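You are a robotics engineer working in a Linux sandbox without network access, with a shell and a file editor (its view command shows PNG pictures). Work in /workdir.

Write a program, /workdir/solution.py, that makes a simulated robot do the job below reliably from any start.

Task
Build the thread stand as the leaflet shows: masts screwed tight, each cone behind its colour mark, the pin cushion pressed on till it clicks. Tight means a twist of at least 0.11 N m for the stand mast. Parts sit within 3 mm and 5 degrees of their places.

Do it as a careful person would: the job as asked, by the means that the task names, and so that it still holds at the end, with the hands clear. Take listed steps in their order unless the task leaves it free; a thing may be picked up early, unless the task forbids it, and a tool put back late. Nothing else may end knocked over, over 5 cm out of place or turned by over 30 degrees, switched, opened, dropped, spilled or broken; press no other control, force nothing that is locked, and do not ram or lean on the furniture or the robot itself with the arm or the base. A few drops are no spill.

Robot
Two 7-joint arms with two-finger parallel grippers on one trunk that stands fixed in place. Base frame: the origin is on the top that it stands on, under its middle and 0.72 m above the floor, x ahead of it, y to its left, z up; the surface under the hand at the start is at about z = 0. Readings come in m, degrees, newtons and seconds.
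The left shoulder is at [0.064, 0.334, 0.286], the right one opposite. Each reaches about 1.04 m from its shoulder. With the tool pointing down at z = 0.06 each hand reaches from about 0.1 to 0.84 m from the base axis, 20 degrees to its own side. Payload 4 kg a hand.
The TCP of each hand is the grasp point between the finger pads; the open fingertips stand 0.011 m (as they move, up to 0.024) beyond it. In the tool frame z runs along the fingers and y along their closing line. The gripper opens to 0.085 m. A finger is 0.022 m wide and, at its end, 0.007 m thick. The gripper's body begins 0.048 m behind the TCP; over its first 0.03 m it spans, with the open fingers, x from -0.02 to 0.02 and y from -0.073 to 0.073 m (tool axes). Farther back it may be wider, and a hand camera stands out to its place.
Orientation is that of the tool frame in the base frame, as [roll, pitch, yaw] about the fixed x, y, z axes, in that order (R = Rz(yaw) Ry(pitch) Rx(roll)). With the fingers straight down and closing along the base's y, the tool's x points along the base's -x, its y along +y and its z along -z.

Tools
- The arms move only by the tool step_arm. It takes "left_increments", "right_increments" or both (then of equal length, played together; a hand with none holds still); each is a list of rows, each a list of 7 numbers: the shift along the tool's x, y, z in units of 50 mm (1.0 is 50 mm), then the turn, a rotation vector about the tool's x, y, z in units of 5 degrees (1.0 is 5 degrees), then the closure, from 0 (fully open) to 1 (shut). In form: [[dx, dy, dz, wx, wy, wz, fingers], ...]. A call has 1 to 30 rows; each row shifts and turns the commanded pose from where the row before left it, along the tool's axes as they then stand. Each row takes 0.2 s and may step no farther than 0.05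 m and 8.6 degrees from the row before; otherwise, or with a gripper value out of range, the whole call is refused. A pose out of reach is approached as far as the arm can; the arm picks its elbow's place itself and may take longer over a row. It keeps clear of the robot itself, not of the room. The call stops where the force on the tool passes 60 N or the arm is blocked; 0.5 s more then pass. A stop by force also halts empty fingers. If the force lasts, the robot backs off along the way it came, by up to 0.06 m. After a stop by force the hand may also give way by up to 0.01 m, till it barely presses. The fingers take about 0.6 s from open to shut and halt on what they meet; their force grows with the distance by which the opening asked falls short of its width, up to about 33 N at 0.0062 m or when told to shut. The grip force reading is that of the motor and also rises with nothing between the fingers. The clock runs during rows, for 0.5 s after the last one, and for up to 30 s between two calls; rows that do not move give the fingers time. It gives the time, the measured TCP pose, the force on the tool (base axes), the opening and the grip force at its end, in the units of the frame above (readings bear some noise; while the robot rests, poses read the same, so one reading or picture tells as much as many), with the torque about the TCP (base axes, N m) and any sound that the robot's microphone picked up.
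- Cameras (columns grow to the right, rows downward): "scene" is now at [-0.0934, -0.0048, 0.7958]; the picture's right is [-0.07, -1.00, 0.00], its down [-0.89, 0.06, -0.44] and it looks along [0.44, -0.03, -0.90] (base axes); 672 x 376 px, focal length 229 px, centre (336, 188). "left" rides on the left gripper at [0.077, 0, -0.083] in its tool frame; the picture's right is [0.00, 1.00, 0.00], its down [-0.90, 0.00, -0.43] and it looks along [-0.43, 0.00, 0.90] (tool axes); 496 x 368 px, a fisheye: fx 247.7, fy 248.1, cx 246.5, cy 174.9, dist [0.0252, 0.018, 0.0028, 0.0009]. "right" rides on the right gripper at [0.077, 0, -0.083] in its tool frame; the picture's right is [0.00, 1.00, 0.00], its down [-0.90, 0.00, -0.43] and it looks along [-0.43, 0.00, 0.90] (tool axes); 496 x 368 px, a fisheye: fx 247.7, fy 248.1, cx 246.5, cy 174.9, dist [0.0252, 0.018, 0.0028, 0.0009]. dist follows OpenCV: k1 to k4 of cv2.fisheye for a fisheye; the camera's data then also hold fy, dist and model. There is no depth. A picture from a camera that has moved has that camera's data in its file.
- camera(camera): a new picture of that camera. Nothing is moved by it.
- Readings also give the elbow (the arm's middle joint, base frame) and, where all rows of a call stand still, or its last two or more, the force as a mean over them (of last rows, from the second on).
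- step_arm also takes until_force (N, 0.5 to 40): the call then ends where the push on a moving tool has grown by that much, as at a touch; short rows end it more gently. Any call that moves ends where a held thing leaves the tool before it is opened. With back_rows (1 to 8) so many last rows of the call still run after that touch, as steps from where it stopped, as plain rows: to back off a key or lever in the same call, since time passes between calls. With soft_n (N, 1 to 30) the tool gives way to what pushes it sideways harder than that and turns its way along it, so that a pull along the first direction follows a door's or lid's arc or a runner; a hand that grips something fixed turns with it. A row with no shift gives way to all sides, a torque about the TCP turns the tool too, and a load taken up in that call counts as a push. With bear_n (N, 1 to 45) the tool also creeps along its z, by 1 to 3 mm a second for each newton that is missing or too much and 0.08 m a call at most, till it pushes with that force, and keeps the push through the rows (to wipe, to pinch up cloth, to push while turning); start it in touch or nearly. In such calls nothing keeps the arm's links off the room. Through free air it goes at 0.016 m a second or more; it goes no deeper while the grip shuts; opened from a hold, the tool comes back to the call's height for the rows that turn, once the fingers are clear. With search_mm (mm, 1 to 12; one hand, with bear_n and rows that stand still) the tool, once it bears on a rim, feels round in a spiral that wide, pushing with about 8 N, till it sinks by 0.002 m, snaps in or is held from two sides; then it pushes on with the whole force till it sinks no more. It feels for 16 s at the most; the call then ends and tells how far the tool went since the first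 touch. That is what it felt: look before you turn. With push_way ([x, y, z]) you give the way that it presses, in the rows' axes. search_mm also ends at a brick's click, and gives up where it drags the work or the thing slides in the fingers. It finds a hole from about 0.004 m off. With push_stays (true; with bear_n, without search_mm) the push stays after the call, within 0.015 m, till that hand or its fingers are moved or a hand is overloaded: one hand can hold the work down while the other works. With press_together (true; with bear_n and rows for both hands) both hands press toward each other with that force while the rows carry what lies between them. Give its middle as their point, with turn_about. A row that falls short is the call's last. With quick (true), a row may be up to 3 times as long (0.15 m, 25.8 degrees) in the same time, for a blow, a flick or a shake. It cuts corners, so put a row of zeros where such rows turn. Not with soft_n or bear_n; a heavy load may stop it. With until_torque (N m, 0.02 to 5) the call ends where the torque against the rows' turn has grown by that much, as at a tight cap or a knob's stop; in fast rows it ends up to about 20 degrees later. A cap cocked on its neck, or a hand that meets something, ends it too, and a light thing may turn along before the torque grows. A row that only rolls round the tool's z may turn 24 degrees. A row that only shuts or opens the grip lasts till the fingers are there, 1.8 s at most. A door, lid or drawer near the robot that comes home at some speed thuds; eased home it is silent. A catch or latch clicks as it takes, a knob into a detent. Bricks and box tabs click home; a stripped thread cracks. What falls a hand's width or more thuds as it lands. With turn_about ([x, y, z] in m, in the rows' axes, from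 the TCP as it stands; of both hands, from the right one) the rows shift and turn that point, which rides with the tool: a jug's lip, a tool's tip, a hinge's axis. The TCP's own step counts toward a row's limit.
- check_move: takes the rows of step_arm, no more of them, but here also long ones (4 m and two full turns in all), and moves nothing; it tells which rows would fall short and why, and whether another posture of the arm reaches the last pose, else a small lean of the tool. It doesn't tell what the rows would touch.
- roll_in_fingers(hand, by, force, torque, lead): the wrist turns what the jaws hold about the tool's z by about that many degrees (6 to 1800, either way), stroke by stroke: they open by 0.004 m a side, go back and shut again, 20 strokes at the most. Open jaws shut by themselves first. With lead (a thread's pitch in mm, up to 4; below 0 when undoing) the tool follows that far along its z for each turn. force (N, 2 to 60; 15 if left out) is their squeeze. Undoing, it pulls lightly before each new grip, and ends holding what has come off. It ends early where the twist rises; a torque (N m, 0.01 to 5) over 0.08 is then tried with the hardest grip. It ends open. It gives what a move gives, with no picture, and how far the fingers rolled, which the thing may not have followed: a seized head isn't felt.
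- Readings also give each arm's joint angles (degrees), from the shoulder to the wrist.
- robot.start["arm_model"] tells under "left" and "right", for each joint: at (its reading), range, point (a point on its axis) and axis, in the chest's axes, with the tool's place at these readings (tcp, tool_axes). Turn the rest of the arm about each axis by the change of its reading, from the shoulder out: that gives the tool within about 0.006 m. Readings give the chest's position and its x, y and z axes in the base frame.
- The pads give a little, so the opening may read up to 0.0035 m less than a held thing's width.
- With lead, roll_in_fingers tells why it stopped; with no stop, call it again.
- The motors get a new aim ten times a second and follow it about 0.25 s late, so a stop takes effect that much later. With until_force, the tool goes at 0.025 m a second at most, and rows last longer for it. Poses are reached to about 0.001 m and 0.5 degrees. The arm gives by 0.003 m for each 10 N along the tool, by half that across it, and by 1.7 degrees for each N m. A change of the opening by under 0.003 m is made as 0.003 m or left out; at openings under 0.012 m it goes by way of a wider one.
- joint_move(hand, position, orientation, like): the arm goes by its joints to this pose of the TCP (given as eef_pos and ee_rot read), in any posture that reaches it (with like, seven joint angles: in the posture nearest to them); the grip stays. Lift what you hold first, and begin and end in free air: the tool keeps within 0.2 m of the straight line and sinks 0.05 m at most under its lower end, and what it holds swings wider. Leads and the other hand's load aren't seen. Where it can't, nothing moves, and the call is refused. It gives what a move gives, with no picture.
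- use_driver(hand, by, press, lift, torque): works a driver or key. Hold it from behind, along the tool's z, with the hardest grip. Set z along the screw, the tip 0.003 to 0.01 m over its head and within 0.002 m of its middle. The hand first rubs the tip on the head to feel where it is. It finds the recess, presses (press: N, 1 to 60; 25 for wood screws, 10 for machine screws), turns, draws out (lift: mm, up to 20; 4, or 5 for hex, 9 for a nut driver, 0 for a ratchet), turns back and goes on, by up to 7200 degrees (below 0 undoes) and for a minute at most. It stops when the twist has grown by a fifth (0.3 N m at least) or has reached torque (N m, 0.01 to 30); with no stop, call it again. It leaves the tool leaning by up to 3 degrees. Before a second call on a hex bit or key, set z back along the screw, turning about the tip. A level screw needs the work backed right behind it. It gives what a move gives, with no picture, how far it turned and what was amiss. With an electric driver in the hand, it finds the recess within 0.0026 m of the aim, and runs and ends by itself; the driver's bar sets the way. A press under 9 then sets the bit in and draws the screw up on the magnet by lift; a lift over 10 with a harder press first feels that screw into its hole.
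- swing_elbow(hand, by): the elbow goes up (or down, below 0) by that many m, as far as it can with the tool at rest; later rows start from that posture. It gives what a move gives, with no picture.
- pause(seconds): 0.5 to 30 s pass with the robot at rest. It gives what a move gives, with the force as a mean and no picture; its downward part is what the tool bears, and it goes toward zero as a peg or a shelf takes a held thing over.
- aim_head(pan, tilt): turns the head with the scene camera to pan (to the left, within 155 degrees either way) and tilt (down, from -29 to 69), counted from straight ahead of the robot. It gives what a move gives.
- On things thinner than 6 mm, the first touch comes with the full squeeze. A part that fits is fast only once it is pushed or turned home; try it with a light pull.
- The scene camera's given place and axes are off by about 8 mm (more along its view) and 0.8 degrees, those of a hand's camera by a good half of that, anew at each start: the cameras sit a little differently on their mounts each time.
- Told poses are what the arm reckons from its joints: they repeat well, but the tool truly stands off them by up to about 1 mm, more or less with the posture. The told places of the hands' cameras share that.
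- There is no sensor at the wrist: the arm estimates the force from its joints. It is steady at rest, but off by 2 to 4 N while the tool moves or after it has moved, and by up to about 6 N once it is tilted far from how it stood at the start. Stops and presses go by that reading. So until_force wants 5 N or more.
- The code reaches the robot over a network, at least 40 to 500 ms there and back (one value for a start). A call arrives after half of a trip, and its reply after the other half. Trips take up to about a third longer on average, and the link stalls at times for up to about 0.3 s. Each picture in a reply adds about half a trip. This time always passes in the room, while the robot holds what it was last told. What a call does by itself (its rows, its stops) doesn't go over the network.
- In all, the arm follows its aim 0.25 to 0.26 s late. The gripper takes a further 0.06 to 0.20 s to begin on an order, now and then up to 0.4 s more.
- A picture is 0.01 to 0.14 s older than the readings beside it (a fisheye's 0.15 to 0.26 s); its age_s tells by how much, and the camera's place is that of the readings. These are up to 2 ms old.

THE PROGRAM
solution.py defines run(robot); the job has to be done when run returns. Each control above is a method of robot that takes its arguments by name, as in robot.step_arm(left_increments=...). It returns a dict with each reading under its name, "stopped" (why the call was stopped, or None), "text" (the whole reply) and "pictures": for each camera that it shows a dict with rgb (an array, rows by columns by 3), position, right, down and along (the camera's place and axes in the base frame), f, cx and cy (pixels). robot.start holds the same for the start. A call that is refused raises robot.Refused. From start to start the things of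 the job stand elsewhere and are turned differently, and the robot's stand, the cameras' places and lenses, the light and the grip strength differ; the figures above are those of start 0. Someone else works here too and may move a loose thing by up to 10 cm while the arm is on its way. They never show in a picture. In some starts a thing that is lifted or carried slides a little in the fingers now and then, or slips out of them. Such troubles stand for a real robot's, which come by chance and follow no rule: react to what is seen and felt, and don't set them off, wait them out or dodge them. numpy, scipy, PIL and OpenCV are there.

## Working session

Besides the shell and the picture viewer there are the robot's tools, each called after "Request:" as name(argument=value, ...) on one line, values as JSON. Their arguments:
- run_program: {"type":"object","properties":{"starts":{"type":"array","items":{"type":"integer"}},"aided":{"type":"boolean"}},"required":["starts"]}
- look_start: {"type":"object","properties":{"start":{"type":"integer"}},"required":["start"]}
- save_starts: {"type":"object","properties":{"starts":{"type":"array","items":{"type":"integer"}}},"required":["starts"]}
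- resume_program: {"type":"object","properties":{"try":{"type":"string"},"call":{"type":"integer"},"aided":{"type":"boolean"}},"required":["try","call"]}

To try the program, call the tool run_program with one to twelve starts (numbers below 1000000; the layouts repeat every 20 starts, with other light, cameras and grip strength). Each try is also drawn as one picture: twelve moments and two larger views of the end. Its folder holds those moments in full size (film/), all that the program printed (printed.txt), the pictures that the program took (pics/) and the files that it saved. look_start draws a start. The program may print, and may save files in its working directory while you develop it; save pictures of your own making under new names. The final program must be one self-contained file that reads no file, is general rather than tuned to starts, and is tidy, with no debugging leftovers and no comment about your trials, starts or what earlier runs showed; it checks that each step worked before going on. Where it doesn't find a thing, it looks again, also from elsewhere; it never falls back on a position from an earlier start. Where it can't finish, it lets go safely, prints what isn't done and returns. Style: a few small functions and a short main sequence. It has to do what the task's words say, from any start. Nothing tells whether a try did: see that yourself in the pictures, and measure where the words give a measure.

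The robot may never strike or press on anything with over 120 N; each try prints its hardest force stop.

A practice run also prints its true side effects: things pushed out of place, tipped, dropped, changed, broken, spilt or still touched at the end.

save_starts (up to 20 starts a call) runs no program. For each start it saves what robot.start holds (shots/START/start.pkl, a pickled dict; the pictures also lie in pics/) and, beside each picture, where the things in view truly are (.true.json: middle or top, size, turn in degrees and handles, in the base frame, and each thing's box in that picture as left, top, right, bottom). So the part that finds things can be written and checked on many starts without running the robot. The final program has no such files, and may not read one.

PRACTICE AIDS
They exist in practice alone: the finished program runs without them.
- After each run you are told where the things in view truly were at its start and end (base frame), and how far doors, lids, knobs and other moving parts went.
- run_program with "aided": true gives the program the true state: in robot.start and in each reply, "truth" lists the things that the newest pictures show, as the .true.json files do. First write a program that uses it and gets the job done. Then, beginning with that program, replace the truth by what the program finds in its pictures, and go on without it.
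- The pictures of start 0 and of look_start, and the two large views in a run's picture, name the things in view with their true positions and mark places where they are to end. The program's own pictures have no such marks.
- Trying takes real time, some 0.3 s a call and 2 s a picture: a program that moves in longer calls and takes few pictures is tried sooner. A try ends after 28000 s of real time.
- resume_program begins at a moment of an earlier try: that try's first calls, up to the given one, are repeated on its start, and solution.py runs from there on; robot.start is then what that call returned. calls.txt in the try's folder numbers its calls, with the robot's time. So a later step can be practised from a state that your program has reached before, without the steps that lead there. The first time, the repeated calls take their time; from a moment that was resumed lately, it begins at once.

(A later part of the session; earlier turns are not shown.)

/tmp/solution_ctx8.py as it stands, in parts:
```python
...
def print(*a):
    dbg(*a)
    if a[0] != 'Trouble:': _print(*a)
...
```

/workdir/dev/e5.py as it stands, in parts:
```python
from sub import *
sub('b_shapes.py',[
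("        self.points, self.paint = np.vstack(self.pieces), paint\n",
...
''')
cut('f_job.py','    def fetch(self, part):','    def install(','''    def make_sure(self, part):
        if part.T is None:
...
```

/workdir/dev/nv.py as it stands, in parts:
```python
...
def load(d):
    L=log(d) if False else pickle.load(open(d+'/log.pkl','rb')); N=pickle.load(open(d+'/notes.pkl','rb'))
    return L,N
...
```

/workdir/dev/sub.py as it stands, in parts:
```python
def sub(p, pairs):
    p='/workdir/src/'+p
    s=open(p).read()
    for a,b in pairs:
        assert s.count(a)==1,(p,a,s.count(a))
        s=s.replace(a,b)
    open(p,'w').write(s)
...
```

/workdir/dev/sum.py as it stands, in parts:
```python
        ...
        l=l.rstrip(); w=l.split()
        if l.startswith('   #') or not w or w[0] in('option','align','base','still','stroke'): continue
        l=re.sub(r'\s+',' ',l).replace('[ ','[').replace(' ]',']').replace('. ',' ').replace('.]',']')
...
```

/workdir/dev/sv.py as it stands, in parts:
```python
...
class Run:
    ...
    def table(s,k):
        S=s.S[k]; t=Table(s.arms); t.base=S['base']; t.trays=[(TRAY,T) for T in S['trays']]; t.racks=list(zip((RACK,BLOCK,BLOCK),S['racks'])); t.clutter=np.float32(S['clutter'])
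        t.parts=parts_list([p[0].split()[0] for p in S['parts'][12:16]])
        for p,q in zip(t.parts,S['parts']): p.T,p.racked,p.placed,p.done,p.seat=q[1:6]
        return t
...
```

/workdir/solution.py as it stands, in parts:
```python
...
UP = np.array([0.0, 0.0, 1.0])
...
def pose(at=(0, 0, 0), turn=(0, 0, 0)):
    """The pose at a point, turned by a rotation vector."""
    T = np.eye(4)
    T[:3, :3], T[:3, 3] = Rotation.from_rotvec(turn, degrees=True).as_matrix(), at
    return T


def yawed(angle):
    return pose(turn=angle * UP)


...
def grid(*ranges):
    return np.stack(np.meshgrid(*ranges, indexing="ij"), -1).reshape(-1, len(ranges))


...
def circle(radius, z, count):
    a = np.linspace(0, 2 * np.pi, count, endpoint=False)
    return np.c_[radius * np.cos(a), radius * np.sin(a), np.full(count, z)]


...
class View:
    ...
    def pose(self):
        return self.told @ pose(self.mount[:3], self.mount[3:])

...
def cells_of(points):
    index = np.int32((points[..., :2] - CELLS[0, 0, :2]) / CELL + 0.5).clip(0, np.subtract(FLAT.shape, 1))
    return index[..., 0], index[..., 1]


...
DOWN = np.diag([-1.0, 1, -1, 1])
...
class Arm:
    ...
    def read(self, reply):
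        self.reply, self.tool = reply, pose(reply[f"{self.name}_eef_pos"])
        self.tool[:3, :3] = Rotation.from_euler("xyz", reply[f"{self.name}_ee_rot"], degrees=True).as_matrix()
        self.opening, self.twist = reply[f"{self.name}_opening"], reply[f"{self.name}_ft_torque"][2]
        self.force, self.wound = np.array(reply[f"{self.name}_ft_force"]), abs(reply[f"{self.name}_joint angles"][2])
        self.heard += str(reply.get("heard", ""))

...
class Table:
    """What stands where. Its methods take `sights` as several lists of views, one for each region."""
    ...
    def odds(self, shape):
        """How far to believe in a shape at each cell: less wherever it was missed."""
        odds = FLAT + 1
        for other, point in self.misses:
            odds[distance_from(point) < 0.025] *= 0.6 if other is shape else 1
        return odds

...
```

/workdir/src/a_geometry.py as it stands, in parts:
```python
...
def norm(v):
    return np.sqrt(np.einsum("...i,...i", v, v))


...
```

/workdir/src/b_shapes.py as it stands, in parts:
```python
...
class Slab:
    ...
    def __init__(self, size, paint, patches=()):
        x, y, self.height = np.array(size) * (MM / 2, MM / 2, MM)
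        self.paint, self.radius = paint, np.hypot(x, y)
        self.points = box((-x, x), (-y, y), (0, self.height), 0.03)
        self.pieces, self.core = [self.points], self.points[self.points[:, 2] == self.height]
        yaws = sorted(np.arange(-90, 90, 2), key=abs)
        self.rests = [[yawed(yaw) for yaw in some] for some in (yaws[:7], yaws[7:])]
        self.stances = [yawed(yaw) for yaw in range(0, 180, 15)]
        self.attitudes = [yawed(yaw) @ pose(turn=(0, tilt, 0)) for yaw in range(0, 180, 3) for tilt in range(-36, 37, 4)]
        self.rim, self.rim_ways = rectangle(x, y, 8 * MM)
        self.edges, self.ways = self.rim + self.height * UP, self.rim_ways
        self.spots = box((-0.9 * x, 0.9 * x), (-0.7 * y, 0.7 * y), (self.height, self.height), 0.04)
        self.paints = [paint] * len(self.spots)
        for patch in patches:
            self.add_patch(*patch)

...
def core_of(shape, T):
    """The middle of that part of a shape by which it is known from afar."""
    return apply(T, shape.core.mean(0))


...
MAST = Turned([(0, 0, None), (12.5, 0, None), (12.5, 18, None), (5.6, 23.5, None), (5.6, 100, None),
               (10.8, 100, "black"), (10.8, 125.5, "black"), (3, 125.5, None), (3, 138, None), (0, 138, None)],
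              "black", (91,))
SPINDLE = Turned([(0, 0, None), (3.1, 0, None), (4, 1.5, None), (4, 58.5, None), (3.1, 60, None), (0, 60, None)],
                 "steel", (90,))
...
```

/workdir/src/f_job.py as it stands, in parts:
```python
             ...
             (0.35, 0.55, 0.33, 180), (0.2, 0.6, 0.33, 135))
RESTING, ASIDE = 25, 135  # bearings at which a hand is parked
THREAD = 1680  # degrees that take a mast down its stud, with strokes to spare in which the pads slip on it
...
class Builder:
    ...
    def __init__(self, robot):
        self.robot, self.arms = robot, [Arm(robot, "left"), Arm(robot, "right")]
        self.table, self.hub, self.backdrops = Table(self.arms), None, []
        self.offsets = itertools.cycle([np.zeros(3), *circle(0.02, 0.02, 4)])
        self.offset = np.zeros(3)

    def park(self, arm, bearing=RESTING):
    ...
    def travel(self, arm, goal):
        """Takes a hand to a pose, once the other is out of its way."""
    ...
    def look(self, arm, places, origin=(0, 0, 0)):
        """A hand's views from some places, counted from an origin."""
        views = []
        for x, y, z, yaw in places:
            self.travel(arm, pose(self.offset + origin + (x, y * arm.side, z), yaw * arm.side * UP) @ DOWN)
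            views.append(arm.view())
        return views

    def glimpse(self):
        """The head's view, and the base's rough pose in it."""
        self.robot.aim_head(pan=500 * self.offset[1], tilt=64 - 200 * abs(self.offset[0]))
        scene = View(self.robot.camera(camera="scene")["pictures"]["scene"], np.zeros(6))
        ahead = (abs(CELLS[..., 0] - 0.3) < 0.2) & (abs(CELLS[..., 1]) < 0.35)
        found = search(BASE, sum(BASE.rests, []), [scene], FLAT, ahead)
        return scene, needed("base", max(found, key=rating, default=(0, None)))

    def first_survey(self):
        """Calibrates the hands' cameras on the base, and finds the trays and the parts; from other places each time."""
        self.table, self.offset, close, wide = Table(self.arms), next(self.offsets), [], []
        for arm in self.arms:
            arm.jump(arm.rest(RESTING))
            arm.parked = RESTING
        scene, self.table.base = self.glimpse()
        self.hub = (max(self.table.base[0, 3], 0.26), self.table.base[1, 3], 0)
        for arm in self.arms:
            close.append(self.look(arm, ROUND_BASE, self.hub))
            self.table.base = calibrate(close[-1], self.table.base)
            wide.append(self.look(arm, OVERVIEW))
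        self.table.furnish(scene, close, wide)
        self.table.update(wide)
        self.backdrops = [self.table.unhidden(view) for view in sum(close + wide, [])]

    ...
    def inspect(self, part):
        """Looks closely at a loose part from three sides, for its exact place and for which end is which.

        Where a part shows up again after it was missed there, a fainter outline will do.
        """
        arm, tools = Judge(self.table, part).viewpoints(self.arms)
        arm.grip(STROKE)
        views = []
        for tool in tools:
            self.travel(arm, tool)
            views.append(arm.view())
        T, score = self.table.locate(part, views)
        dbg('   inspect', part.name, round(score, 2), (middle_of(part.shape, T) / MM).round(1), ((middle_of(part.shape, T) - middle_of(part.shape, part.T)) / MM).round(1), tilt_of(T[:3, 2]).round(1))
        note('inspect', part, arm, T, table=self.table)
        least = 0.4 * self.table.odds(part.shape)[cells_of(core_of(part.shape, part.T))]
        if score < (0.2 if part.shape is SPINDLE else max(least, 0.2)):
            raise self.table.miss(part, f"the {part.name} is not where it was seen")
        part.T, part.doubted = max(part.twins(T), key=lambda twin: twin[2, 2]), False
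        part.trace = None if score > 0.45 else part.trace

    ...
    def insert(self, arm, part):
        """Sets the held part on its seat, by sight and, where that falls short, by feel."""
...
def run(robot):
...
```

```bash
        cost, T = Judge(self.table, arm.held).best(arm, T, arm.grasp)
        if cost == np.inf:
            raise Trouble(f"the hand has no room to put the {arm.held.name} there")
        self.travel(arm, lifted(T @ arm.grasp.tool, height))
        return T @ arm.grasp.tool

    def put_down(self, arm, T):
        """Lowers the held part to a pose till it touches, and lets it go."""
        part, goal = arm.held, self.over(arm, T, 0.02)
        for force in (6, 8):
            if arm.short_of(goal) > 2 * MM:
                arm.feel(lifted(goal, -0.012), 2 * MM, force)
        dbg('   put', part.name, 'short', round(arm.short_of(goal) / MM, 1), arm.force)
        part.T, part.trace = goal @ arm.hold, T[:3, 3]
        self.withdraw(arm, part, arm.grasp.gape)

    def drag(self, part):
        """Draws a part that no grasp reaches into the open, with the shut fingers pressed on its top."""
        arm, tool, shift = Judge(self.table, part).drag(self.arms)
        arm.grip(0)
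        self.travel(arm, lifted(tool, 0.03))
        if not arm.feel(lifted(tool, -8 * MM), 2 * MM, 6):
            raise self.table.miss(part, f"the fingers do not meet the {part.name}")
        start = lifted(arm.aim, -3 * MM)
        arm.follow([start] * 2 + line(start, pose(shift) @ start, 3 * MM), until_force=30)
        dbg('   put', part.name, 'short', round(arm.short_of(tool) / MM, 1), arm.force)
        arm.move(lifted(arm.aim, 0.04))
        part.T, part.doubted = pose(0.7 * shift) @ part.T, True

    def make_sure(self, part):
        if part.T is None:
            raise Trouble(f"the {part.name} is not found")
        if lies(part.T) or (part.doubted and not part.racked):
            self.inspect(part)

    def fetch(self, part):
        """Takes a part in a grasp with which it can go on its seat; gives the arm that holds it.

        If need be, another part is first moved out of the fingers' way, and this one is put down another way round.
        """
        for moves in range(6):
            self.make_sure(part)
            other = Judge(self.table, part).hindrance(self.arms) if moves < 2 else None
            if other:
                dbg('Trouble: moving', other.name)
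                self.make_sure(other)
            taken = other or part
            plan = Judge(self.table, taken).plan(self.arms, aside=taken is other)
            if plan is None:
                self.drag(taken)
                continue
            arm, taken.T, grasp, stop = plan
            self.pick(arm, taken, grasp)
            if stop is None:
                return arm
            self.put_down(arm, stop)
        raise Trouble(f"no grasp takes the {part.name} to its seat")

    # -------- the leaflet's steps

    def insert(self, arm, part):
        """Sets the held part on its seat, by sight and, where that falls short, by feel."""
        clear, slack = part.depth + 6 * MM, 0.45 * min(part.depth, 0.014)
        self.over(arm, self.table.base @ part.seat, clear + 0.025)
        goal = self.sight_held(arm, part)
        for attempt in range(3):
            if arm.feel(lifted(goal, clear), 5 * MM, 15):
                raise Trouble(f"something is in the way of the {part.name}")
            goal = self.sight_held(arm, part)
            arm.move(lifted(goal, clear - 2 * MM))
            arm.feel(lifted(goal, -5 * MM), 2 * MM, 6)
            dbg('   insert', part.name, 'short', round(arm.short_of(goal) / MM, 1), ((arm.tool - goal)[:2, 3] / MM).round(1), arm.force)
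            if arm.short_of(goal) > slack and attempt:
                arm.grope(3 * MM * attempt)
                arm.feel(lifted(arm.aim, -arm.short_of(goal) - 5 * MM), 2 * MM, 6)
                dbg('   groped', part.name, 'short', round(arm.short_of(goal) / MM, 1), ((arm.tool - goal)[:2, 3] / MM).round(1), arm.force)
            if arm.short_of(goal) < slack:
                part.placed, part.trace = True, None
                self.withdraw(arm, part, arm.grasp.gape)
                self.sight_seated(arm, part)
                return
            arm.move(lifted(arm.aim, (goal - arm.aim)[2, 3] + clear), 0.008)
        raise Trouble(f"the {part.name} does not go on its seat")

    def turn(self, arm, start, angle, width):
        """One stroke with the hardest grip; gives the twist that was left on the hand at its end."""
        arm.closure = 1.0
        arm.glide([start] * 5 + line(start, start @ yawed(angle), 0.01))
        twist = arm.twist
        arm.grip(width + 8 * MM)
        return twist - arm.twist

    def screw(self, part):
        """Turns a mast down its stud, stroke by stroke, and on against its stop till the pads have slipped on it."""
        (arm, spin, angle), grasp, twists = Judge(self.table, part).stroke(self.arms), part.grasp(), []
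        self.hover(arm, part, self.table.where(part) @ spin, grasp)
        self.sight_seated(arm, part)
        start = self.table.where(part) @ spin @ grasp.tool
        self.straddle(arm, part, start)
        for turned in range(angle, 2 * THREAD, angle):
            twists.append(self.turn(arm, start, angle, grasp.width))
            dbg('   stroke', turned, round(twists[-1], 3))
            if turned > THREAD and np.mean(twists[-3:]) > STUCK:
                break
            arm.move(start)
        else:
            raise Trouble("the mast does not get tight")
        part.seat[2, 3] = BASE.height
        self.withdraw(arm, part, grasp.gape)
        self.sight_seated(arm, part)

    def clicked(self):
        return any("snap" in arm.heard for arm in self.arms)

    def press(self, part):
        """Presses the pin cushion with the shut fingers, harder and harder, till it clicks."""
        shut = fist(part.shape.height)
        arm, T = Judge(self.table, part).easiest(self.arms, shut)
        self.hover(arm, part, T, shut)
        arm.feel(lifted(T @ shut.tool, -0.01), 2 * MM, 6)
        for _ in range(16):
            if self.clicked() or norm(arm.force) > 52 or arm.follow([lifted(arm.aim, -2.5 * MM)]):
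                break
            dbg('   press', arm.tool[2, 3], arm.force, arm.heard)
        arm.move(lifted(arm.aim, 0.06))
        arm.grip(part.grasp().gape)
        self.sight_seated(arm, part)
        if not self.clicked():
            raise Trouble("the pin cushion does not click")

    def install(self, part):
        """Puts a part in its place, or makes sure that it is there already, and fastens it."""
        dbg('== ', part.name)
        if part.placed:
            arm, T = Judge(self.table, part).easiest(self.arms, part.grasp())
            self.hover(arm, part, T, part.grasp())
            self.sight_seated(arm, part)
        else:
            for arm in self.arms:
                arm.heard = ""
            self.insert(self.fetch(part), part)
        if part.shape is MAST:
            self.screw(part)
        if part.shape is CUSHION:
            self.press(part)
        part.done = True

    def to_do(self):
        return [part for part in self.table.parts if not part.done]

    def advance(self):
        """Installs the parts in their order till one gives trouble; tells whether any went in."""
        parts = self.to_do()
        for part in parts:
            if not self.attempt(self.install, part):
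                part.doubted = True
                break
            print("In place:", part.name)
        return parts[0].done

    # -------- after trouble

    def attempt(self, step, *arguments):
        """Tries a step and tells whether it worked; a pose that gave trouble is shunned from then on."""
        try:
            step(*arguments)
            return True
        except (Trouble, self.robot.Refused, np.linalg.LinAlgError, cv2.error) as trouble:
            print("Trouble:", trouble)
            for arm in self.arms:
                if not arm.parked and not isinstance(trouble, Gone):
                    arm.shunned.append(arm.goal)
            return False

    def put_away(self, arm):
        """Puts the held part down at a free place, upright if it can."""
        judge, spots = Judge(self.table, arm.held), self.table.spots(arm.held.shape)
        if not spots:
            raise Trouble(f"there is no free place for the {arm.held.name}")
        self.put_down(arm, min(spots, key=lambda T: judge.best(arm, T, arm.grasp)[0] + 5 * lies(T)))

    def lower(self, arm):
        """Lowers the held part where it is, till it rests on something."""
        arm.feel(lifted(arm.aim, -arm.aim[2, 3]), 5 * MM, 8)

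    def free(self, arm):
        """Gets a hand empty, open and out of the way."""
        for step in (self.put_away, self.put_away, self.lower):
            if arm.loaded():
                self.attempt(step, arm)
        if arm.held:
            part, arm.held = arm.held, None
            part.trace = arm.tool[:3, 3]
            part.placed = norm((arm.tool @ arm.hold - self.table.base @ part.seat)[:2, 3]) < 0.02
        if not arm.parked:
            arm.grip(min(arm.opening + 0.015, STROKE))
            arm.move(lifted(arm.aim, max(0.2 - arm.aim[2, 3], 0)))
        self.park(arm)
        arm.grip(STROKE)

    def let_go(self):
        """Frees both hands, the working one first."""
        for arm in sorted(self.arms, key=lambda arm: arm.parked):
            self.attempt(self.free, arm)


def run(robot):
    builder, setbacks = Builder(robot), 0
    for _ in range(ROUNDS):
        if builder.attempt(builder.survey, setbacks > 2):
            if not builder.to_do():
                print("The thread stand is built.")
                return
            if builder.advance():
                setbacks = 0
        builder.let_go()
        setbacks += 1
        if setbacks > PATIENCE:
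            break
    undone = [part.name for part in builder.to_do()] or ["the last check" if builder.table.parts else "the whole stand"]
    print("Not done:", ", ".join(undone))
E
cat > final.sh <<'E'
#!/bin/bash
# final.sh: the program without the development lines
cd /workdir; cat src/[a-f]_*.py | grep -vE '^\s*(dbg|note)\(' > solution.py; python3 dev/names.py solution.py; awk 'length>120{print FILENAME": "FNR": "length}' solution.py; wc -l solution.py
E
chmod +x final.sh; ./final.sh; grep -n "dbg\|note(" solution.py; python3 -m pyflakes solution.py 2>&1 | head
```

```text
unused ['run']
never read ['run']
solution.py: 225: 121
1618 solution.py
python3.13: No module named pyflakes
```

```bash
cd /workdir; export OMP_NUM_THREADS=1; python3 - <<'E'
import sys; sys.path.insert(0,'dev')
from sub import *
sub('b_shapes.py',[("""        self.attitudes = [yawed(yaw) @ pose(turn=(0, tilt, 0)) for yaw in range(0, 180, 3) for tilt in range(-36, 37, 4)]
""","""        self.attitudes = [yawed(yaw) @ pose(turn=(0, tilt, 0)) for yaw, tilt in grid(range(0, 180, 3), range(-36, 37, 4))]
""".replace("[yawed(yaw) @ pose(turn=(0, tilt, 0)) for","[yawed(yaw) @ pose(turn=(0, tilt, 0))\n                          for"))])
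sub('f_job.py',[
("""RESTING, ASIDE = 25, 135 ""","""VARIANTS = (((0, 0, 0), 0), ((0.02, 0.02, 0.02), 12), ((0, -0.02, 0.02), -12))  # shift of those places, head's pan
RESTING, ASIDE = 25, 135 """),
("""        self.offsets = itertools.cycle([np.zeros(3), *circle(0.02, 0.02, 4)])
        self.offset = np.zeros(3)
""","""        self.variants, self.shift = itertools.cycle(VARIANTS), (0, 0, 0)
"""),
("""            self.travel(arm, pose(self.offset + origin + (x, y * arm.side, z), yaw * arm.side * UP) @ DOWN)
""","""            place = np.add(self.shift, origin) + (x, y * arm.side, z)
            self.travel(arm, pose(place, yaw * arm.side * UP) @ DOWN)
"""),
("def glimpse(self):","def glimpse(self, pan):"),
("pan=500 * self.offset[1], tilt=64 - 200 * abs(self.offset[0])","pan=pan, tilt=64"),
("""        self.table, self.offset, close, wide = Table(self.arms), next(self.offsets), [], []
""","""        self.table, (self.shift, pan), close, wide = Table(self.arms), next(self.variants), [], []
"""),
("self.glimpse()","self.glimpse(pan)"),
("""        least = 0.4 * self.table.odds(part.shape)[cells_of(core_of(part.shape, part.T))]
        if score < (0.2 if part.shape is SPINDLE else max(least, 0.2)):
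""","""        least = {SPINDLE: 0.2, MAST: 0.3}.get(part.shape, 0.4)
        if score < max(least * self.table.odds(part.shape)[cells_of(core_of(part.shape, part.T))], 0.2):
"""),
])
s=open('dev/sum.py').read().replace("('option','align'","('In','option','align'"); open('dev/sum.py','w').write(s)
E
./final.sh; cat > dev/replay.py <<'E'
"""replays a logged run against solution.py; reports where the calls differ"""
import sys,pickle,numpy as np,cv2,importlib.util
L=pickle.load(open('/workdir/runs/%s/log.pkl'%sys.argv[1],'rb'))
sp=importlib.util.spec_from_file_location('s','/workdir/solution.py'); S=importlib.util.module_from_spec(sp); sp.loader.exec_module(S)
def dec(r):
    r=dict(r); r.pop('truth',None)
    if r.get('pictures'): r['pictures']={n:dict(c,rgb=cv2.imdecode(c['rgb'],1)) for n,c in r['pictures'].items()}
    return r
class R:
    class Refused(Exception): pass
    start=dec(L[0][2]); i=0; worst=0
    def __getattr__(s,name):
        def call(**k):
            s.i+=1
            if L[s.i][0]=='camera' and name!='camera': s.i+=1
            n,kk,r=L[s.i]
            if n!=name or set(k)!=set(kk): raise SystemExit('differs at %d: %s %s / %s %s'%(s.i,name,list(k),n,list(kk)))
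            for a in k:
                if 'incr' in a:
                    if len(k[a])!=len(kk[a]): raise SystemExit('rows differ at %d %d %d'%(s.i,len(k[a]),len(kk[a])))
                    d=abs(np.array(k[a])-kk[a]).max()
                    if d>max(s.worst*2,1e-3): s.worst=d; print('  diff',s.i,d)
            return dec(r)
        return call
r=R(); S.run(r); print('end',r.i,len(L))
E
(timeout 570 python3 dev/replay.py 023_start53 > /tmp/r53.txt 2>&1 & timeout 570 python3 dev/replay.py 023_start44 > /tmp/r44.txt 2>&1; wait); tail -40 /tmp/r53.txt /tmp/r44.txt
```

```text
unused ['run']
never read ['run']
1620 solution.pytail: option used in invalid context -- 4
```

```bash
cat /tmp/r53.txt; echo ----; cat /tmp/r44.txt
```

```text
In place: mast
In place: mast
In place: spindle
In place: spindle
In place: spindle
In place: spindle
In place: cone holder
In place: cone holder
In place: cone holder
In place: cone holder
In place: thimble
In place: pin cushion
In place: blue cone
In place: red cone
In place: cream cone
In place: green cone
In place: guide bar
The thread stand is built.
end 552 553
----
In place: mast
In place: mast
In place: spindle
In place: spindle
In place: spindle
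In place: spindle
In place: cone holder
Trouble: the cone holder has slipped out of the fingers
In place: cone holder
In place: cone holder
In place: cone holder
In place: thimble
In place: pin cushion
In place: blue cone
In place: red cone
In place: cream cone
In place: green cone
In place: guide bar
The thread stand is built.
end 613 614
```

Request:
run_program(starts=[61,62,65,66,67,68], aided=false)

```text
start 61: the program ran to its end; ended at 1243 s after 532 calls; force stops 0; side effects: none; picture: runs/024_start61/film.png
truly, at the start (base frame, m): thread stand base middle [0.245, -0.085, 0.018], turned 23.0 degrees; spindle middle [0.22, 0.295, 0.038], turned 90.0 degrees; cone holder middle [0.189, 0.211, 0.024], turned 175.0 degrees; twist cone middle [0.336, -0.43, 0.041], turned 88.0 degrees; spindle middle [0.29, 0.295, 0.038], turned 90.0 degrees; cone holder middle [0.287, 0.222, 0.024], turned 90.0 degrees; twist cone middle [0.419, -0.359, 0.041], turned 88.0 degrees; spindle middle [0.36, 0.295, 0.038], turned 90.0 degrees; cone holder middle [0.385, 0.246, 0.024], turned -57.0 degrees; twist cone middle [0.416, -0.434, 0.041], turned 88.0 degrees; spindle middle [0.43, 0.295, 0.038], turned 90.0 degrees; cone holder middle [0.489, 0.233, 0.021], turned 82.0 degrees; twist cone middle [0.352, -0.362, 0.041], turned -165.0 degrees; thread guide bar middle [0.325, 0.137, 0.019], turned 0.0 degrees; thimble middle [0.174, -0.417, 0.02], turned -20.0 degrees; stand mast middle [0.422, -0.289, 0.077], turned 88.0 degrees
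truly, at the end (base frame, m): thread stand base middle [0.245, -0.086, 0.018], turned 23.0 degrees; cone holder middle [0.279, -0.071, 0.036], turned 88.0 degrees; twist cone middle [0.147, -0.128, 0.058], turned -169.0 degrees; cone holder middle [0.213, -0.099, 0.036], turned 142.0 degrees; twist cone middle [0.213, -0.1, 0.058], turned 80.0 degrees; cone holder middle [0.147, -0.128, 0.036], turned 25.0 degrees; twist cone middle [0.279, -0.072, 0.058], turned 111.0 degrees; cone holder middle [0.346, -0.044, 0.036], turned -86.0 degrees; twist cone middle [0.347, -0.045, 0.058], turned 168.0 degrees; thread guide bar middle [0.223, -0.03, 0.148], turned 23.0 degrees; thimble middle [0.334, -0.111, 0.032], turned -38.0 degrees; stand mast middle [0.332, 0.016, 0.089], turned 130.0 degrees; stand mast middle [0.111, -0.077, 0.089], turned 80.0 degrees; pin cushion middle [0.201, -0.167, 0.035], turned 170.0 degrees; pressing cloth middle [0.294, 0.501, 0.024], its own corners [[0.284, 0.48, 0.017], [0.22, 0.605, 0.011], [0.257, 0.588, 0.03], [0.432, 0.398, 0.001]], 28% lying open; cone board middle [0.309, -0.359, 0.01], turned -92.0 degrees
In place: mast
In place: mast
In place: spindle
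In place: spindle
In place: spindle
In place: spindle
In place: cone holder
In place: cone holder
In place: cone holder
In place: cone holder
In place: thimble
In place: pin cushion
In place: blue cone
In place: red cone
In place: cream cone
In place: green cone
In place: guide bar
The thread stand is built.

start 62: the program ran to its end; ended at 1153 s after 513 calls; force stops 0; side effects: none; picture: runs/024_start62/film.png
truly, at the start (base frame, m): thread stand base middle [0.335, 0.062, 0.018], turned -15.0 degrees; spindle middle [0.252, 0.39, 0.038], turned 89.0 degrees; cone holder middle [0.104, 0.43, 0.016], turned 139.0 degrees; twist cone middle [0.393, -0.333, 0.041], turned 86.0 degrees; spindle middle [0.322, 0.389, 0.038], turned 89.0 degrees; cone holder middle [0.319, 0.316, 0.024], turned 89.0 degrees; twist cone middle [0.478, -0.264, 0.041], turned 86.0 degrees; spindle middle [0.392, 0.389, 0.038], turned 89.0 degrees; cone holder middle [0.411, 0.308, 0.024], turned 110.0 degrees; twist cone middle [0.473, -0.338, 0.041], turned 86.0 degrees; spindle middle [0.462, 0.388, 0.038], turned 89.0 degrees; cone holder middle [0.484, 0.329, 0.024], turned 80.0 degrees; twist cone middle [0.398, -0.258, 0.041], turned 86.0 degrees; thread guide bar middle [0.355, 0.231, 0.019], turned -1.0 degrees; thimble middle [0.32, -0.153, 0.02], turned -64.0 degrees; stand mast middle [0.483, -0.194, 0.077], turned 86.0 degrees
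truly, at the end (base frame, m): thread stand base middle [0.334, 0.062, 0.018], turned -15.0 degrees; cone holder middle [0.439, 0.033, 0.036], turned -14.0 degrees; twist cone middle [0.23, 0.088, 0.058], turned 71.0 degrees; cone holder middle [0.231, 0.089, 0.036], turned 84.0 degrees; twist cone middle [0.301, 0.071, 0.058], turned 161.0 degrees; cone holder middle [0.3, 0.071, 0.036], turned 74.0 degrees; twist cone middle [0.37, 0.051, 0.058], turned 61.0 degrees; cone holder middle [0.37, 0.052, 0.036], turned -34.0 degrees; twist cone middle [0.439, 0.031, 0.058], turned 31.0 degrees; thread guide bar middle [0.351, 0.12, 0.148], turned -15.0 degrees; thimble middle [0.388, -0.013, 0.032], turned 141.0 degrees; stand mast middle [0.234, 0.151, 0.089], turned 141.0 degrees; stand mast middle [0.466, 0.089, 0.089], turned 111.0 degrees; pin cushion middle [0.25, 0.024, 0.035], turned 31.0 degrees; beige shorts middle [0.366, -0.574, 0.038], its own corners (two of the hem, then the upper outer ends) [[0.376, -0.528, 0.005], [0.246, -0.537, 0.005], [0.248, -0.642, 0.01], [0.396, -0.667, 0.006]], the middle of its top edge [0.29, -0.594, 0.005], 18% lying open; work basket middle [0.345, -0.58, 0.045], turned 0.0 degrees
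In place: mast
In place: mast
In place: spindle
In place: spindle
In place: spindle
In place: spindle
In place: cone holder
In place: cone holder
In place: cone holder
In place: cone holder
In place: thimble
In place: pin cushion
In place: blue cone
In place: red cone
In place: cream cone
In place: green cone
In place: guide bar
The thread stand is built.

start 65: the program ran to its end; ended at 2637 s after 991 calls; force stops 0; side effects: none; picture: runs/024_start65/film.png
truly, at the start (base frame, m): thread stand base middle [0.354, -0.061, 0.018], turned -173.0 degrees; spindle middle [0.27, 0.295, 0.038], turned 90.0 degrees; cone holder middle [0.213, 0.297, 0.021], turned -56.0 degrees; twist cone middle [0.405, -0.44, 0.041], turned 90.0 degrees; spindle middle [0.34, 0.295, 0.038], turned 90.0 degrees; cone holder middle [0.273, 0.216, 0.024], turned -2.0 degrees; twist cone middle [0.485, -0.365, 0.041], turned 90.0 degrees; spindle middle [0.41, 0.295, 0.038], turned 90.0 degrees; cone holder middle [0.413, 0.222, 0.024], turned 90.0 degrees; twist cone middle [0.485, -0.44, 0.041], turned 90.0 degrees; spindle middle [0.48, 0.295, 0.038], turned 90.0 degrees; cone holder middle [0.532, 0.326, 0.022], turned 54.0 degrees; twist cone middle [0.42, -0.371, 0.041], turned 140.0 degrees; thread guide bar middle [0.375, 0.137, 0.019], turned 0.0 degrees; thimble middle [0.334, -0.261, 0.02], turned 155.0 degrees; stand mast middle [0.485, -0.295, 0.077], turned 90.0 degrees
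truly, at the end (base frame, m): thread stand base middle [0.354, -0.062, 0.018], turned -173.0 degrees; spindle middle [0.215, 0.315, 0.038], turned 80.0 degrees; cone holder middle [0.144, 0.309, 0.02], turned -48.0 degrees; twist cone middle [0.405, -0.44, 0.041], turned 90.0 degrees; spindle middle [0.284, 0.315, 0.038], turned 110.0 degrees; cone holder middle [0.223, 0.234, 0.024], turned 3.0 degrees; twist cone middle [0.485, -0.365, 0.041], turned 90.0 degrees; spindle middle [0.351, 0.321, 0.038], turned 107.0 degrees; cone holder middle [0.362, 0.251, 0.024], turned 95.0 degrees; twist cone middle [0.485, -0.44, 0.041], turned 90.0 degrees; spindle middle [0.42, 0.327, 0.038], turned 102.0 degrees; cone holder middle [0.541, 0.332, 0.016], turned 38.0 degrees; twist cone middle [0.42, -0.371, 0.041], turned 140.0 degrees; thread guide bar middle [0.332, 0.164, 0.019], turned 5.0 degrees; thimble middle [0.334, -0.261, 0.02], turned 155.0 degrees; stand mast middle [0.243, -0.137, 0.089], turned 137.0 degrees
In place: mast
In place: mast
Trouble: the spindle is not where it was seen
Trouble: the spindle is not where it was seen
Trouble: the fingers met something at the spindle
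Trouble: the fingers do not meet the spindle
Trouble: the spindle is not where it was seen
Trouble: the spindle is not where it was seen
Trouble: the spindle is not where it was seen
Trouble: the spindle is not where it was seen
Trouble: the fingers met something at the spindle
Trouble: the right hand has no free way
Trouble: the spindle is not where it was seen
Not done: spindle, spindle, spindle, spindle, cone holder, cone holder, cone holder, cone holder, thimble, pin cushion, blue cone, red cone, cream cone, green cone, guide bar

start 66: the program ran to its end; ended at 1207 s after 507 calls; force stops 0; side effects: none; picture: runs/024_start66/film.png
truly, at the start (base frame, m): thread stand base middle [0.305, -0.054, 0.018], turned -19.0 degrees; spindle middle [0.22, 0.345, 0.038], turned 90.0 degrees; cone holder middle [0.169, 0.251, 0.023], turned -56.0 degrees; twist cone middle [0.355, -0.39, 0.041], turned 90.0 degrees; spindle middle [0.29, 0.345, 0.038], turned 90.0 degrees; cone holder middle [0.287, 0.272, 0.024], turned 90.0 degrees; twist cone middle [0.427, -0.329, 0.041], turned 100.0 degrees; spindle middle [0.36, 0.345, 0.038], turned 90.0 degrees; cone holder middle [0.163, 0.34, 0.021], turned 62.0 degrees; twist cone middle [0.435, -0.39, 0.041], turned 90.0 degrees; spindle middle [0.43, 0.345, 0.038], turned 90.0 degrees; cone holder middle [0.397, 0.275, 0.024], turned 11.0 degrees; twist cone middle [0.355, -0.315, 0.041], turned 90.0 degrees; thread guide bar middle [0.325, 0.187, 0.019], turned 0.0 degrees; thimble middle [0.201, -0.25, 0.02], turned 65.0 degrees; stand mast middle [0.435, -0.245, 0.077], turned 90.0 degrees
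truly, at the end (base frame, m): thread stand base middle [0.304, -0.055, 0.018], turned -18.0 degrees; cone holder middle [0.407, -0.09, 0.036], turned -138.0 degrees; twist cone middle [0.202, -0.022, 0.058], turned 72.0 degrees; cone holder middle [0.27, -0.042, 0.036], turned 90.0 degrees; twist cone middle [0.271, -0.042, 0.058], turned 171.0 degrees; cone holder middle [0.339, -0.066, 0.036], turned 166.0 degrees; twist cone middle [0.341, -0.067, 0.058], turned 72.0 degrees; cone holder middle [0.202, -0.022, 0.036], turned 42.0 degrees; twist cone middle [0.408, -0.09, 0.058], turned 12.0 degrees; thread guide bar middle [0.324, 0.002, 0.148], turned -18.0 degrees; thimble middle [0.354, -0.133, 0.032], turned 17.0 degrees; stand mast middle [0.209, 0.04, 0.089], turned 152.0 degrees; stand mast middle [0.437, -0.035, 0.089], turned 91.0 degrees; pin cushion middle [0.217, -0.087, 0.035], turned 42.0 degrees; pressing cloth middle [0.294, 0.551, 0.024], its own corners [[0.284, 0.53, 0.017], [0.22, 0.655, 0.011], [0.257, 0.638, 0.03], [0.432, 0.448, 0.001]], 28% lying open; beige shorts middle [0.316, -0.624, 0.038], its own corners (two of the hem, then the upper outer ends) [[0.326, -0.578, 0.005], [0.196, -0.587, 0.005], [0.198, -0.692, 0.01], [0.346, -0.717, 0.006]], the middle of its top edge [0.24, -0.644, 0.005], 18% lying open
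In place: mast
In place: mast
In place: spindle
In place: spindle
In place: spindle
In place: spindle
In place: cone holder
In place: cone holder
In place: cone holder
In place: cone holder
In place: thimble
In place: pin cushion
In place: blue cone
In place: red cone
In place: cream cone
In place: green cone
In place: guide bar
The thread stand is built.

start 67: the program ran to its end; ended at 1190 s after 512 calls; force stops 0; side effects: none; picture: runs/024_start67/film.png
truly, at the start (base frame, m): thread stand base middle [0.235, -0.031, 0.018], turned -113.0 degrees; spindle middle [0.22, 0.345, 0.038], turned 90.0 degrees; cone holder middle [0.167, 0.257, 0.022], turned 125.0 degrees; twist cone middle [0.355, -0.39, 0.041], turned 90.0 degrees; spindle middle [0.29, 0.345, 0.038], turned 90.0 degrees; cone holder middle [0.265, 0.243, 0.024], turned 17.0 degrees; twist cone middle [0.434, -0.298, 0.041], turned 69.0 degrees; spindle middle [0.36, 0.345, 0.038], turned 90.0 degrees; cone holder middle [0.388, 0.268, 0.024], turned 154.0 degrees; twist cone middle [0.435, -0.39, 0.041], turned 90.0 degrees; spindle middle [0.43, 0.345, 0.038], turned 90.0 degrees; cone holder middle [0.47, 0.256, 0.024], turned 23.0 degrees; twist cone middle [0.363, -0.306, 0.041], turned -146.0 degrees; thread guide bar middle [0.325, 0.187, 0.019], turned 0.0 degrees; thimble middle [0.268, -0.395, 0.02], turned 104.0 degrees; stand mast middle [0.435, -0.245, 0.077], turned 90.0 degrees
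truly, at the end (base frame, m): thread stand base middle [0.235, -0.031, 0.018], turned -113.0 degrees; cone holder middle [0.222, -0.064, 0.036], turned -155.0 degrees; twist cone middle [0.276, 0.068, 0.058], turned -102.0 degrees; cone holder middle [0.248, 0.002, 0.036], turned -23.0 degrees; twist cone middle [0.249, 0.003, 0.058], turned 116.0 degrees; cone holder middle [0.276, 0.069, 0.036], turned 12.0 degrees; twist cone middle [0.223, -0.062, 0.058], turned 157.0 degrees; cone holder middle [0.192, -0.13, 0.036], turned 135.0 degrees; twist cone middle [0.193, -0.129, 0.058], turned 0.0 degrees; thread guide bar middle [0.29, -0.054, 0.148], turned -113.0 degrees; thimble middle [0.153, -0.075, 0.032], turned 112.0 degrees; stand mast middle [0.337, 0.057, 0.089], turned 137.0 degrees; stand mast middle [0.244, -0.165, 0.089], turned 107.0 degrees; pin cushion middle [0.209, 0.058, 0.035], turned -11.0 degrees; pressing cloth middle [0.294, 0.551, 0.024], its own corners [[0.284, 0.53, 0.017], [0.22, 0.655, 0.011], [0.257, 0.638, 0.03], [0.432, 0.448, 0.001]], 28% lying open; beige shorts middle [0.316, -0.624, 0.038], its own corners (two of the hem, then the upper outer ends) [[0.326, -0.578, 0.005], [0.196, -0.587, 0.005], [0.198, -0.692, 0.01], [0.346, -0.717, 0.006]], the middle of its top edge [0.24, -0.644, 0.005], 18% lying open
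In place: mast
In place: mast
In place: spindle
In place: spindle
In place: spindle
In place: spindle
In place: cone holder
In place: cone holder
In place: cone holder
In place: cone holder
In place: thimble
In place: pin cushion
In place: blue cone
In place: red cone
In place: cream cone
In place: green cone
In place: guide bar
The thread stand is built.

start 68: the program ran to its end; ended at 1196 s after 508 calls; force stops 0; side effects: none; picture: runs/024_start68/film.png
truly, at the start (base frame, m): thread stand base middle [0.285, -0.025, 0.018], turned -82.0 degrees; spindle middle [0.22, 0.345, 0.038], turned 90.0 degrees; cone holder middle [0.212, 0.272, 0.024], turned 90.0 degrees; twist cone middle [0.355, -0.39, 0.041], turned 90.0 degrees; spindle middle [0.29, 0.345, 0.038], turned 90.0 degrees; cone holder middle [0.295, 0.254, 0.024], turned 34.0 degrees; twist cone middle [0.435, -0.315, 0.041], turned 90.0 degrees; spindle middle [0.36, 0.345, 0.038], turned 90.0 degrees; cone holder middle [0.385, 0.303, 0.024], turned -91.0 degrees; twist cone middle [0.435, -0.39, 0.041], turned 90.0 degrees; spindle middle [0.43, 0.345, 0.038], turned 90.0 degrees; cone holder middle [0.482, 0.244, 0.023], turned 69.0 degrees; twist cone middle [0.355, -0.315, 0.041], turned 90.0 degrees; thread guide bar middle [0.325, 0.187, 0.019], turned 0.0 degrees; thimble middle [0.204, -0.235, 0.02], turned 139.0 degrees; stand mast middle [0.435, -0.245, 0.077], turned 90.0 degrees
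truly, at the end (base frame, m): thread stand base middle [0.285, -0.025, 0.018], turned -82.0 degrees; cone holder middle [0.28, 0.01, 0.036], turned 28.0 degrees; twist cone middle [0.269, 0.081, 0.058], turned -52.0 degrees; cone holder middle [0.29, -0.06, 0.036], turned -28.0 degrees; twist cone middle [0.281, 0.01, 0.058], turned 88.0 degrees; cone holder middle [0.27, 0.082, 0.036], turned -113.0 degrees; twist cone middle [0.29, -0.061, 0.058], turned 178.0 degrees; cone holder middle [0.302, -0.131, 0.036], turned 166.0 degrees; twist cone middle [0.301, -0.131, 0.058], turned -116.0 degrees; thread guide bar middle [0.344, -0.017, 0.148], turned -82.0 degrees; thimble middle [0.239, -0.104, 0.032], turned -163.0 degrees; stand mast middle [0.327, 0.102, 0.089], turned 138.0 degrees; stand mast middle [0.362, -0.135, 0.089], turned 98.0 degrees; pin cushion middle [0.217, 0.038, 0.035], turned 68.0 degrees; pressing cloth middle [0.294, 0.551, 0.024], its own corners [[0.284, 0.53, 0.017], [0.22, 0.655, 0.011], [0.257, 0.638, 0.03], [0.432, 0.448, 0.001]], 28% lying open; beige shorts middle [0.316, -0.624, 0.038], its own corners (two of the hem, then the upper outer ends) [[0.326, -0.578, 0.005], [0.196, -0.587, 0.005], [0.198, -0.692, 0.01], [0.346, -0.717, 0.006]], the middle of its top edge [0.24, -0.644, 0.005], 18% lying open
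In place: mast
In place: mast
In place: spindle
In place: spindle
In place: spindle
In place: spindle
In place: cone holder
In place: cone holder
In place: cone holder
In place: cone holder
In place: thimble
In place: pin cushion
In place: blue cone
In place: red cone
In place: cream cone
In place: green cone
In place: guide bar
The thread stand is built.
```

```bash
cd /workdir; ls runs/024_start65 runs/024_start65/film; ls runs/024_start65/pics | wc -l; ls runs/024_start65/pics | head -8; head -5 runs/024_start65/calls.txt | cut -c1-250; cmp solution.py runs/024_start65/solution.py && echo same
```

```text
runs/024_start65:
calls.txt
film
film.png
pics
printed.txt
solution.py

runs/024_start65/film:
00_0s.png
01_50s.png
02_131s.png
03_237s.png
04_375s.png
05_582s.png
06_861s.png
07_1088s.png
08_1346s.png
09_1774s.png
10_2214s.png
11_2637s.png
744
000_left.json
000_left.png
000_right.json
000_right.png
000_scene.json
000_scene.png
005_scene.json
005_scene.png
1 4.3 s joint_move
2 8.9 s joint_move
3 10.0 s aim_head
4 10.1 s camera
5 17.4 s step_arm
same
```

View /workdir/runs/024_start65/film.png

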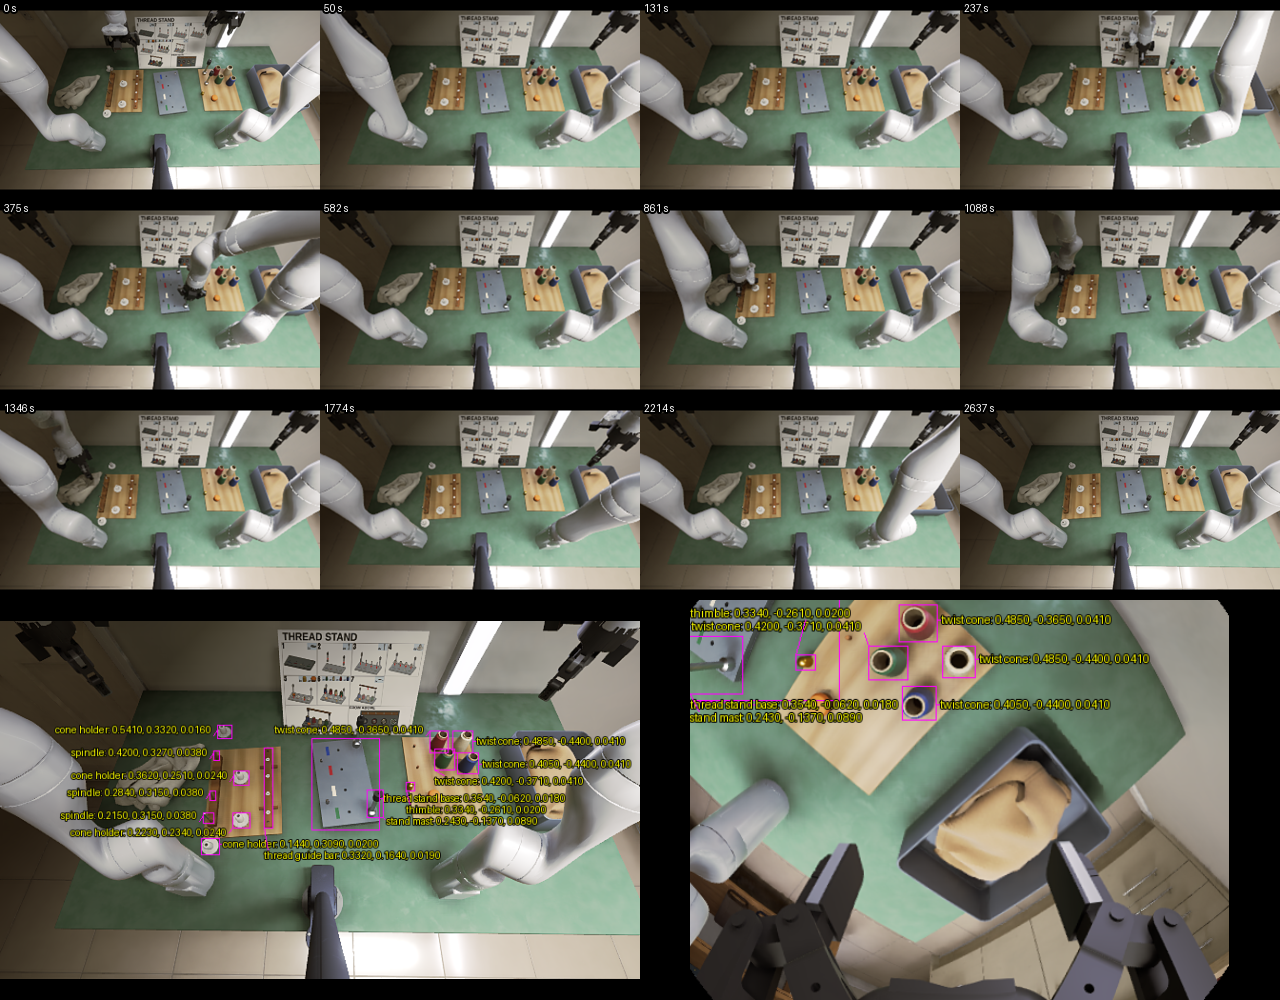

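```bash
cd /workdir; sed -n 160,200p runs/024_start65/calls.txt | tr '\n' ';'; echo; ls runs/024_start65/pics | grep png | sed -n 20,50p | tr '\n' ' '; python3 - <<'E'
import json,glob
for f in sorted(glob.glob('/workdir/runs/024_start65/pics/*.json'))[22:48]:
    j=json.load(open(f)); print(f[-16:], [round(x,3) for x in j['position']])
E
```

```text
160 447.1 s step_arm;161 448.1 s step_arm;162 452.1 s step_arm;163 457.1 s step_arm;164 458.1 s step_arm;165 462.3 s step_arm;166 467.3 s step_arm;167 468.3 s step_arm;168 472.3 s step_arm;169 477.7 s step_arm;170 478.7 s step_arm;171 482.7 s step_arm;172 488.5 s step_arm;173 490.2 s step_arm;174 494.4 s step_arm;175 499.6 s step_arm;176 500.6 s step_arm;177 504.8 s step_arm;178 510.8 s step_arm;179 512.5 s step_arm;180 513.5 s step_arm;181 515.7 s step_arm;182 515.8 s camera;183 517.8 s step_arm;184 521.9 s step_arm;185 524.3 s joint_move;186 528.9 s step_arm;187 529.0 s camera;188 530.1 s step_arm;189 532.7 s step_arm;190 535.7 s step_arm;191 536.9 s step_arm;192 538.1 s step_arm;193 543.5 s step_arm;194 543.6 s camera;195 547.2 s step_arm;196 547.3 s camera;197 550.8 s step_arm;198 550.9 s camera;199 554.4 s step_arm;200 554.5 s camera;
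049_right.png 051_right.png 054_right.png 056_right.png 059_right.png 066_right.png 073_right.png 076_right.png 081_right.png 085_right.png 1000_left.png 1002_left.png 1004_left.png 1006_left.png 1008_left.png 1010_left.png 1014_right.png 1016_right.png 1018_right.png 1020_right.png 1022_right.png 1024_right.png 1026_right.png 1028_right.png 1030_right.png 1032_right.png 1034_right.png 1036_right.png 1038_right.png 1040_right.png 1042_right.png s/056_right.json [0.498, -0.38, 0.362]
s/059_right.json [0.385, -0.406, 0.413]
s/066_right.json [0.482, -0.283, 0.272]
s/073_right.json [0.55, -0.072, 0.261]
s/076_right.json [0.55, -0.07, 0.236]
s/081_right.json [0.55, -0.071, 0.288]
s/085_right.json [0.486, -0.03, 0.287]
s/1000_left.json [0.276, 0.086, 0.362]
s/1002_left.json [0.42, 0.224, 0.342]
s/1004_left.json [0.261, 0.224, 0.344]
s/1006_left.json [0.357, 0.3, 0.363]
s/1008_left.json [0.497, 0.38, 0.363]
s/1010_left.json [0.384, 0.406, 0.414]
/1014_right.json [0.429, -0.048, 0.293]
/1016_right.json [0.412, -0.057, 0.313]
/1018_right.json [0.331, 0.052, 0.293]
/1020_right.json [0.281, -0.104, 0.313]
/1022_right.json [0.155, -0.062, 0.383]
/1024_right.json [0.373, -0.124, 0.413]
/1026_right.json [0.49, -0.284, 0.413]
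/1028_right.json [0.247, -0.267, 0.413]
/1030_right.json [0.429, -0.551, 0.413]
/1032_right.json [0.255, -0.546, 0.413]
/1034_right.json [0.276, -0.086, 0.362]
/1036_right.json [0.421, -0.224, 0.342]
/1038_right.json [0.262, -0.224, 0.342]
```

```bash
cd /workdir; python3 - <<'E'
import pickle,glob,numpy as np
# did trays ever move in earlier aided runs?
for d in sorted(glob.glob('runs/0[12]*')):
    try: L=pickle.load(open(d+'/log.pkl','rb'))
    except Exception: continue
    seen={}
    for i,(n,k,r) in enumerate(L):
        if isinstance(r,dict) and r.get('truth'):
            for x in r['truth']:
                if any(w in x['name'] for w in('board','tray','base','rack','basket')):
                    seen.setdefault(x['name'],[]).append(x['centre'][:2])
    print(d[5:],{n:round(float(np.linalg.norm(np.array(v)-v[0],axis=1).max())*1000) for n,v in seen.items()})
E
```

```text
010_start21 {'thread stand base': 0}
010_start22 {'thread stand base': 0}
010_start23 {'thread stand base': 0}
010_start25 {'thread stand base': 0}
010_start26 {'thread stand base': 0}
010_start27 {'thread stand base': 0}
010_start29 {'thread stand base': 0}
010_start30 {'thread stand base': 0}
010_start32 {'thread stand base': 0}
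010_start33 {'thread stand base': 0}
010_start35 {'thread stand base': 0}
010_start36 {'thread stand base': 0}
011_start11 {'thread stand base': 0}
011_start4 {'thread stand base': 1}
012_start11 {'thread stand base': 1}
012_start4 {'thread stand base': 0}
013_start0 {'thread stand base': 0, 'cone board': 0}
013_start10 {'thread stand base': 0}
013_start17 {'thread stand base': 0}
013_start4 {'thread stand base': 1, 'cone board': 1, 'spindle board': 0, 'work basket': 0}
015_start0 {'thread stand base': 0, 'cone board': 0, 'spindle board': 0}
015_start17 {'thread stand base': 1}
017_start1 {'thread stand base': 0, 'spindle board': 0, 'cone board': 0}
017_start2 {'thread stand base': 0, 'spindle board': 0, 'work basket': 0, 'cone board': 0}
017_start20 {'thread stand base': 0, 'cone board': 0, 'spindle board': 0}
017_start3 {'thread stand base': 0, 'cone board': 0, 'spindle board': 0}
017_start5 {'thread stand base': 1, 'spindle board': 0, 'cone board': 0}
017_start6 {'thread stand base': 1, 'cone board': 4, 'spindle board': 0}
018_start7 {'thread stand base': 0, 'cone board': 1, 'spindle board': 0}
018_start8 {'thread stand base': 0, 'spindle board': 0, 'cone board': 6}
019_start12 {'thread stand base': 0}
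019_start9 {'thread stand base': 0, 'spindle board': 0, 'cone board': 0}
020_start13 {'thread stand base': 1}
020_start14 {'thread stand base': 0, 'spindle board': 0}
021_start15 {'thread stand base': 0, 'spindle board': 0, 'cone board': 1}
021_start16 {'thread stand base': 1}
022_start18 {'thread stand base': 1, 'spindle board': 0, 'cone board': 0}
022_start19 {'thread stand base': 1}
023_start40 {'thread stand base': 0, 'cone board': 0, 'spindle board': 0}
023_start43 {'thread stand base': 7}
023_start44 {'thread stand base': 1, 'spindle board': 0, 'cone board': 0}
023_start50 {'thread stand base': 1, 'cone board': 0, 'spindle board': 0}
023_start51 {'thread stand base': 1}
023_start53 {'thread stand base': 1, 'spindle board': 0, 'cone board': 0}
```

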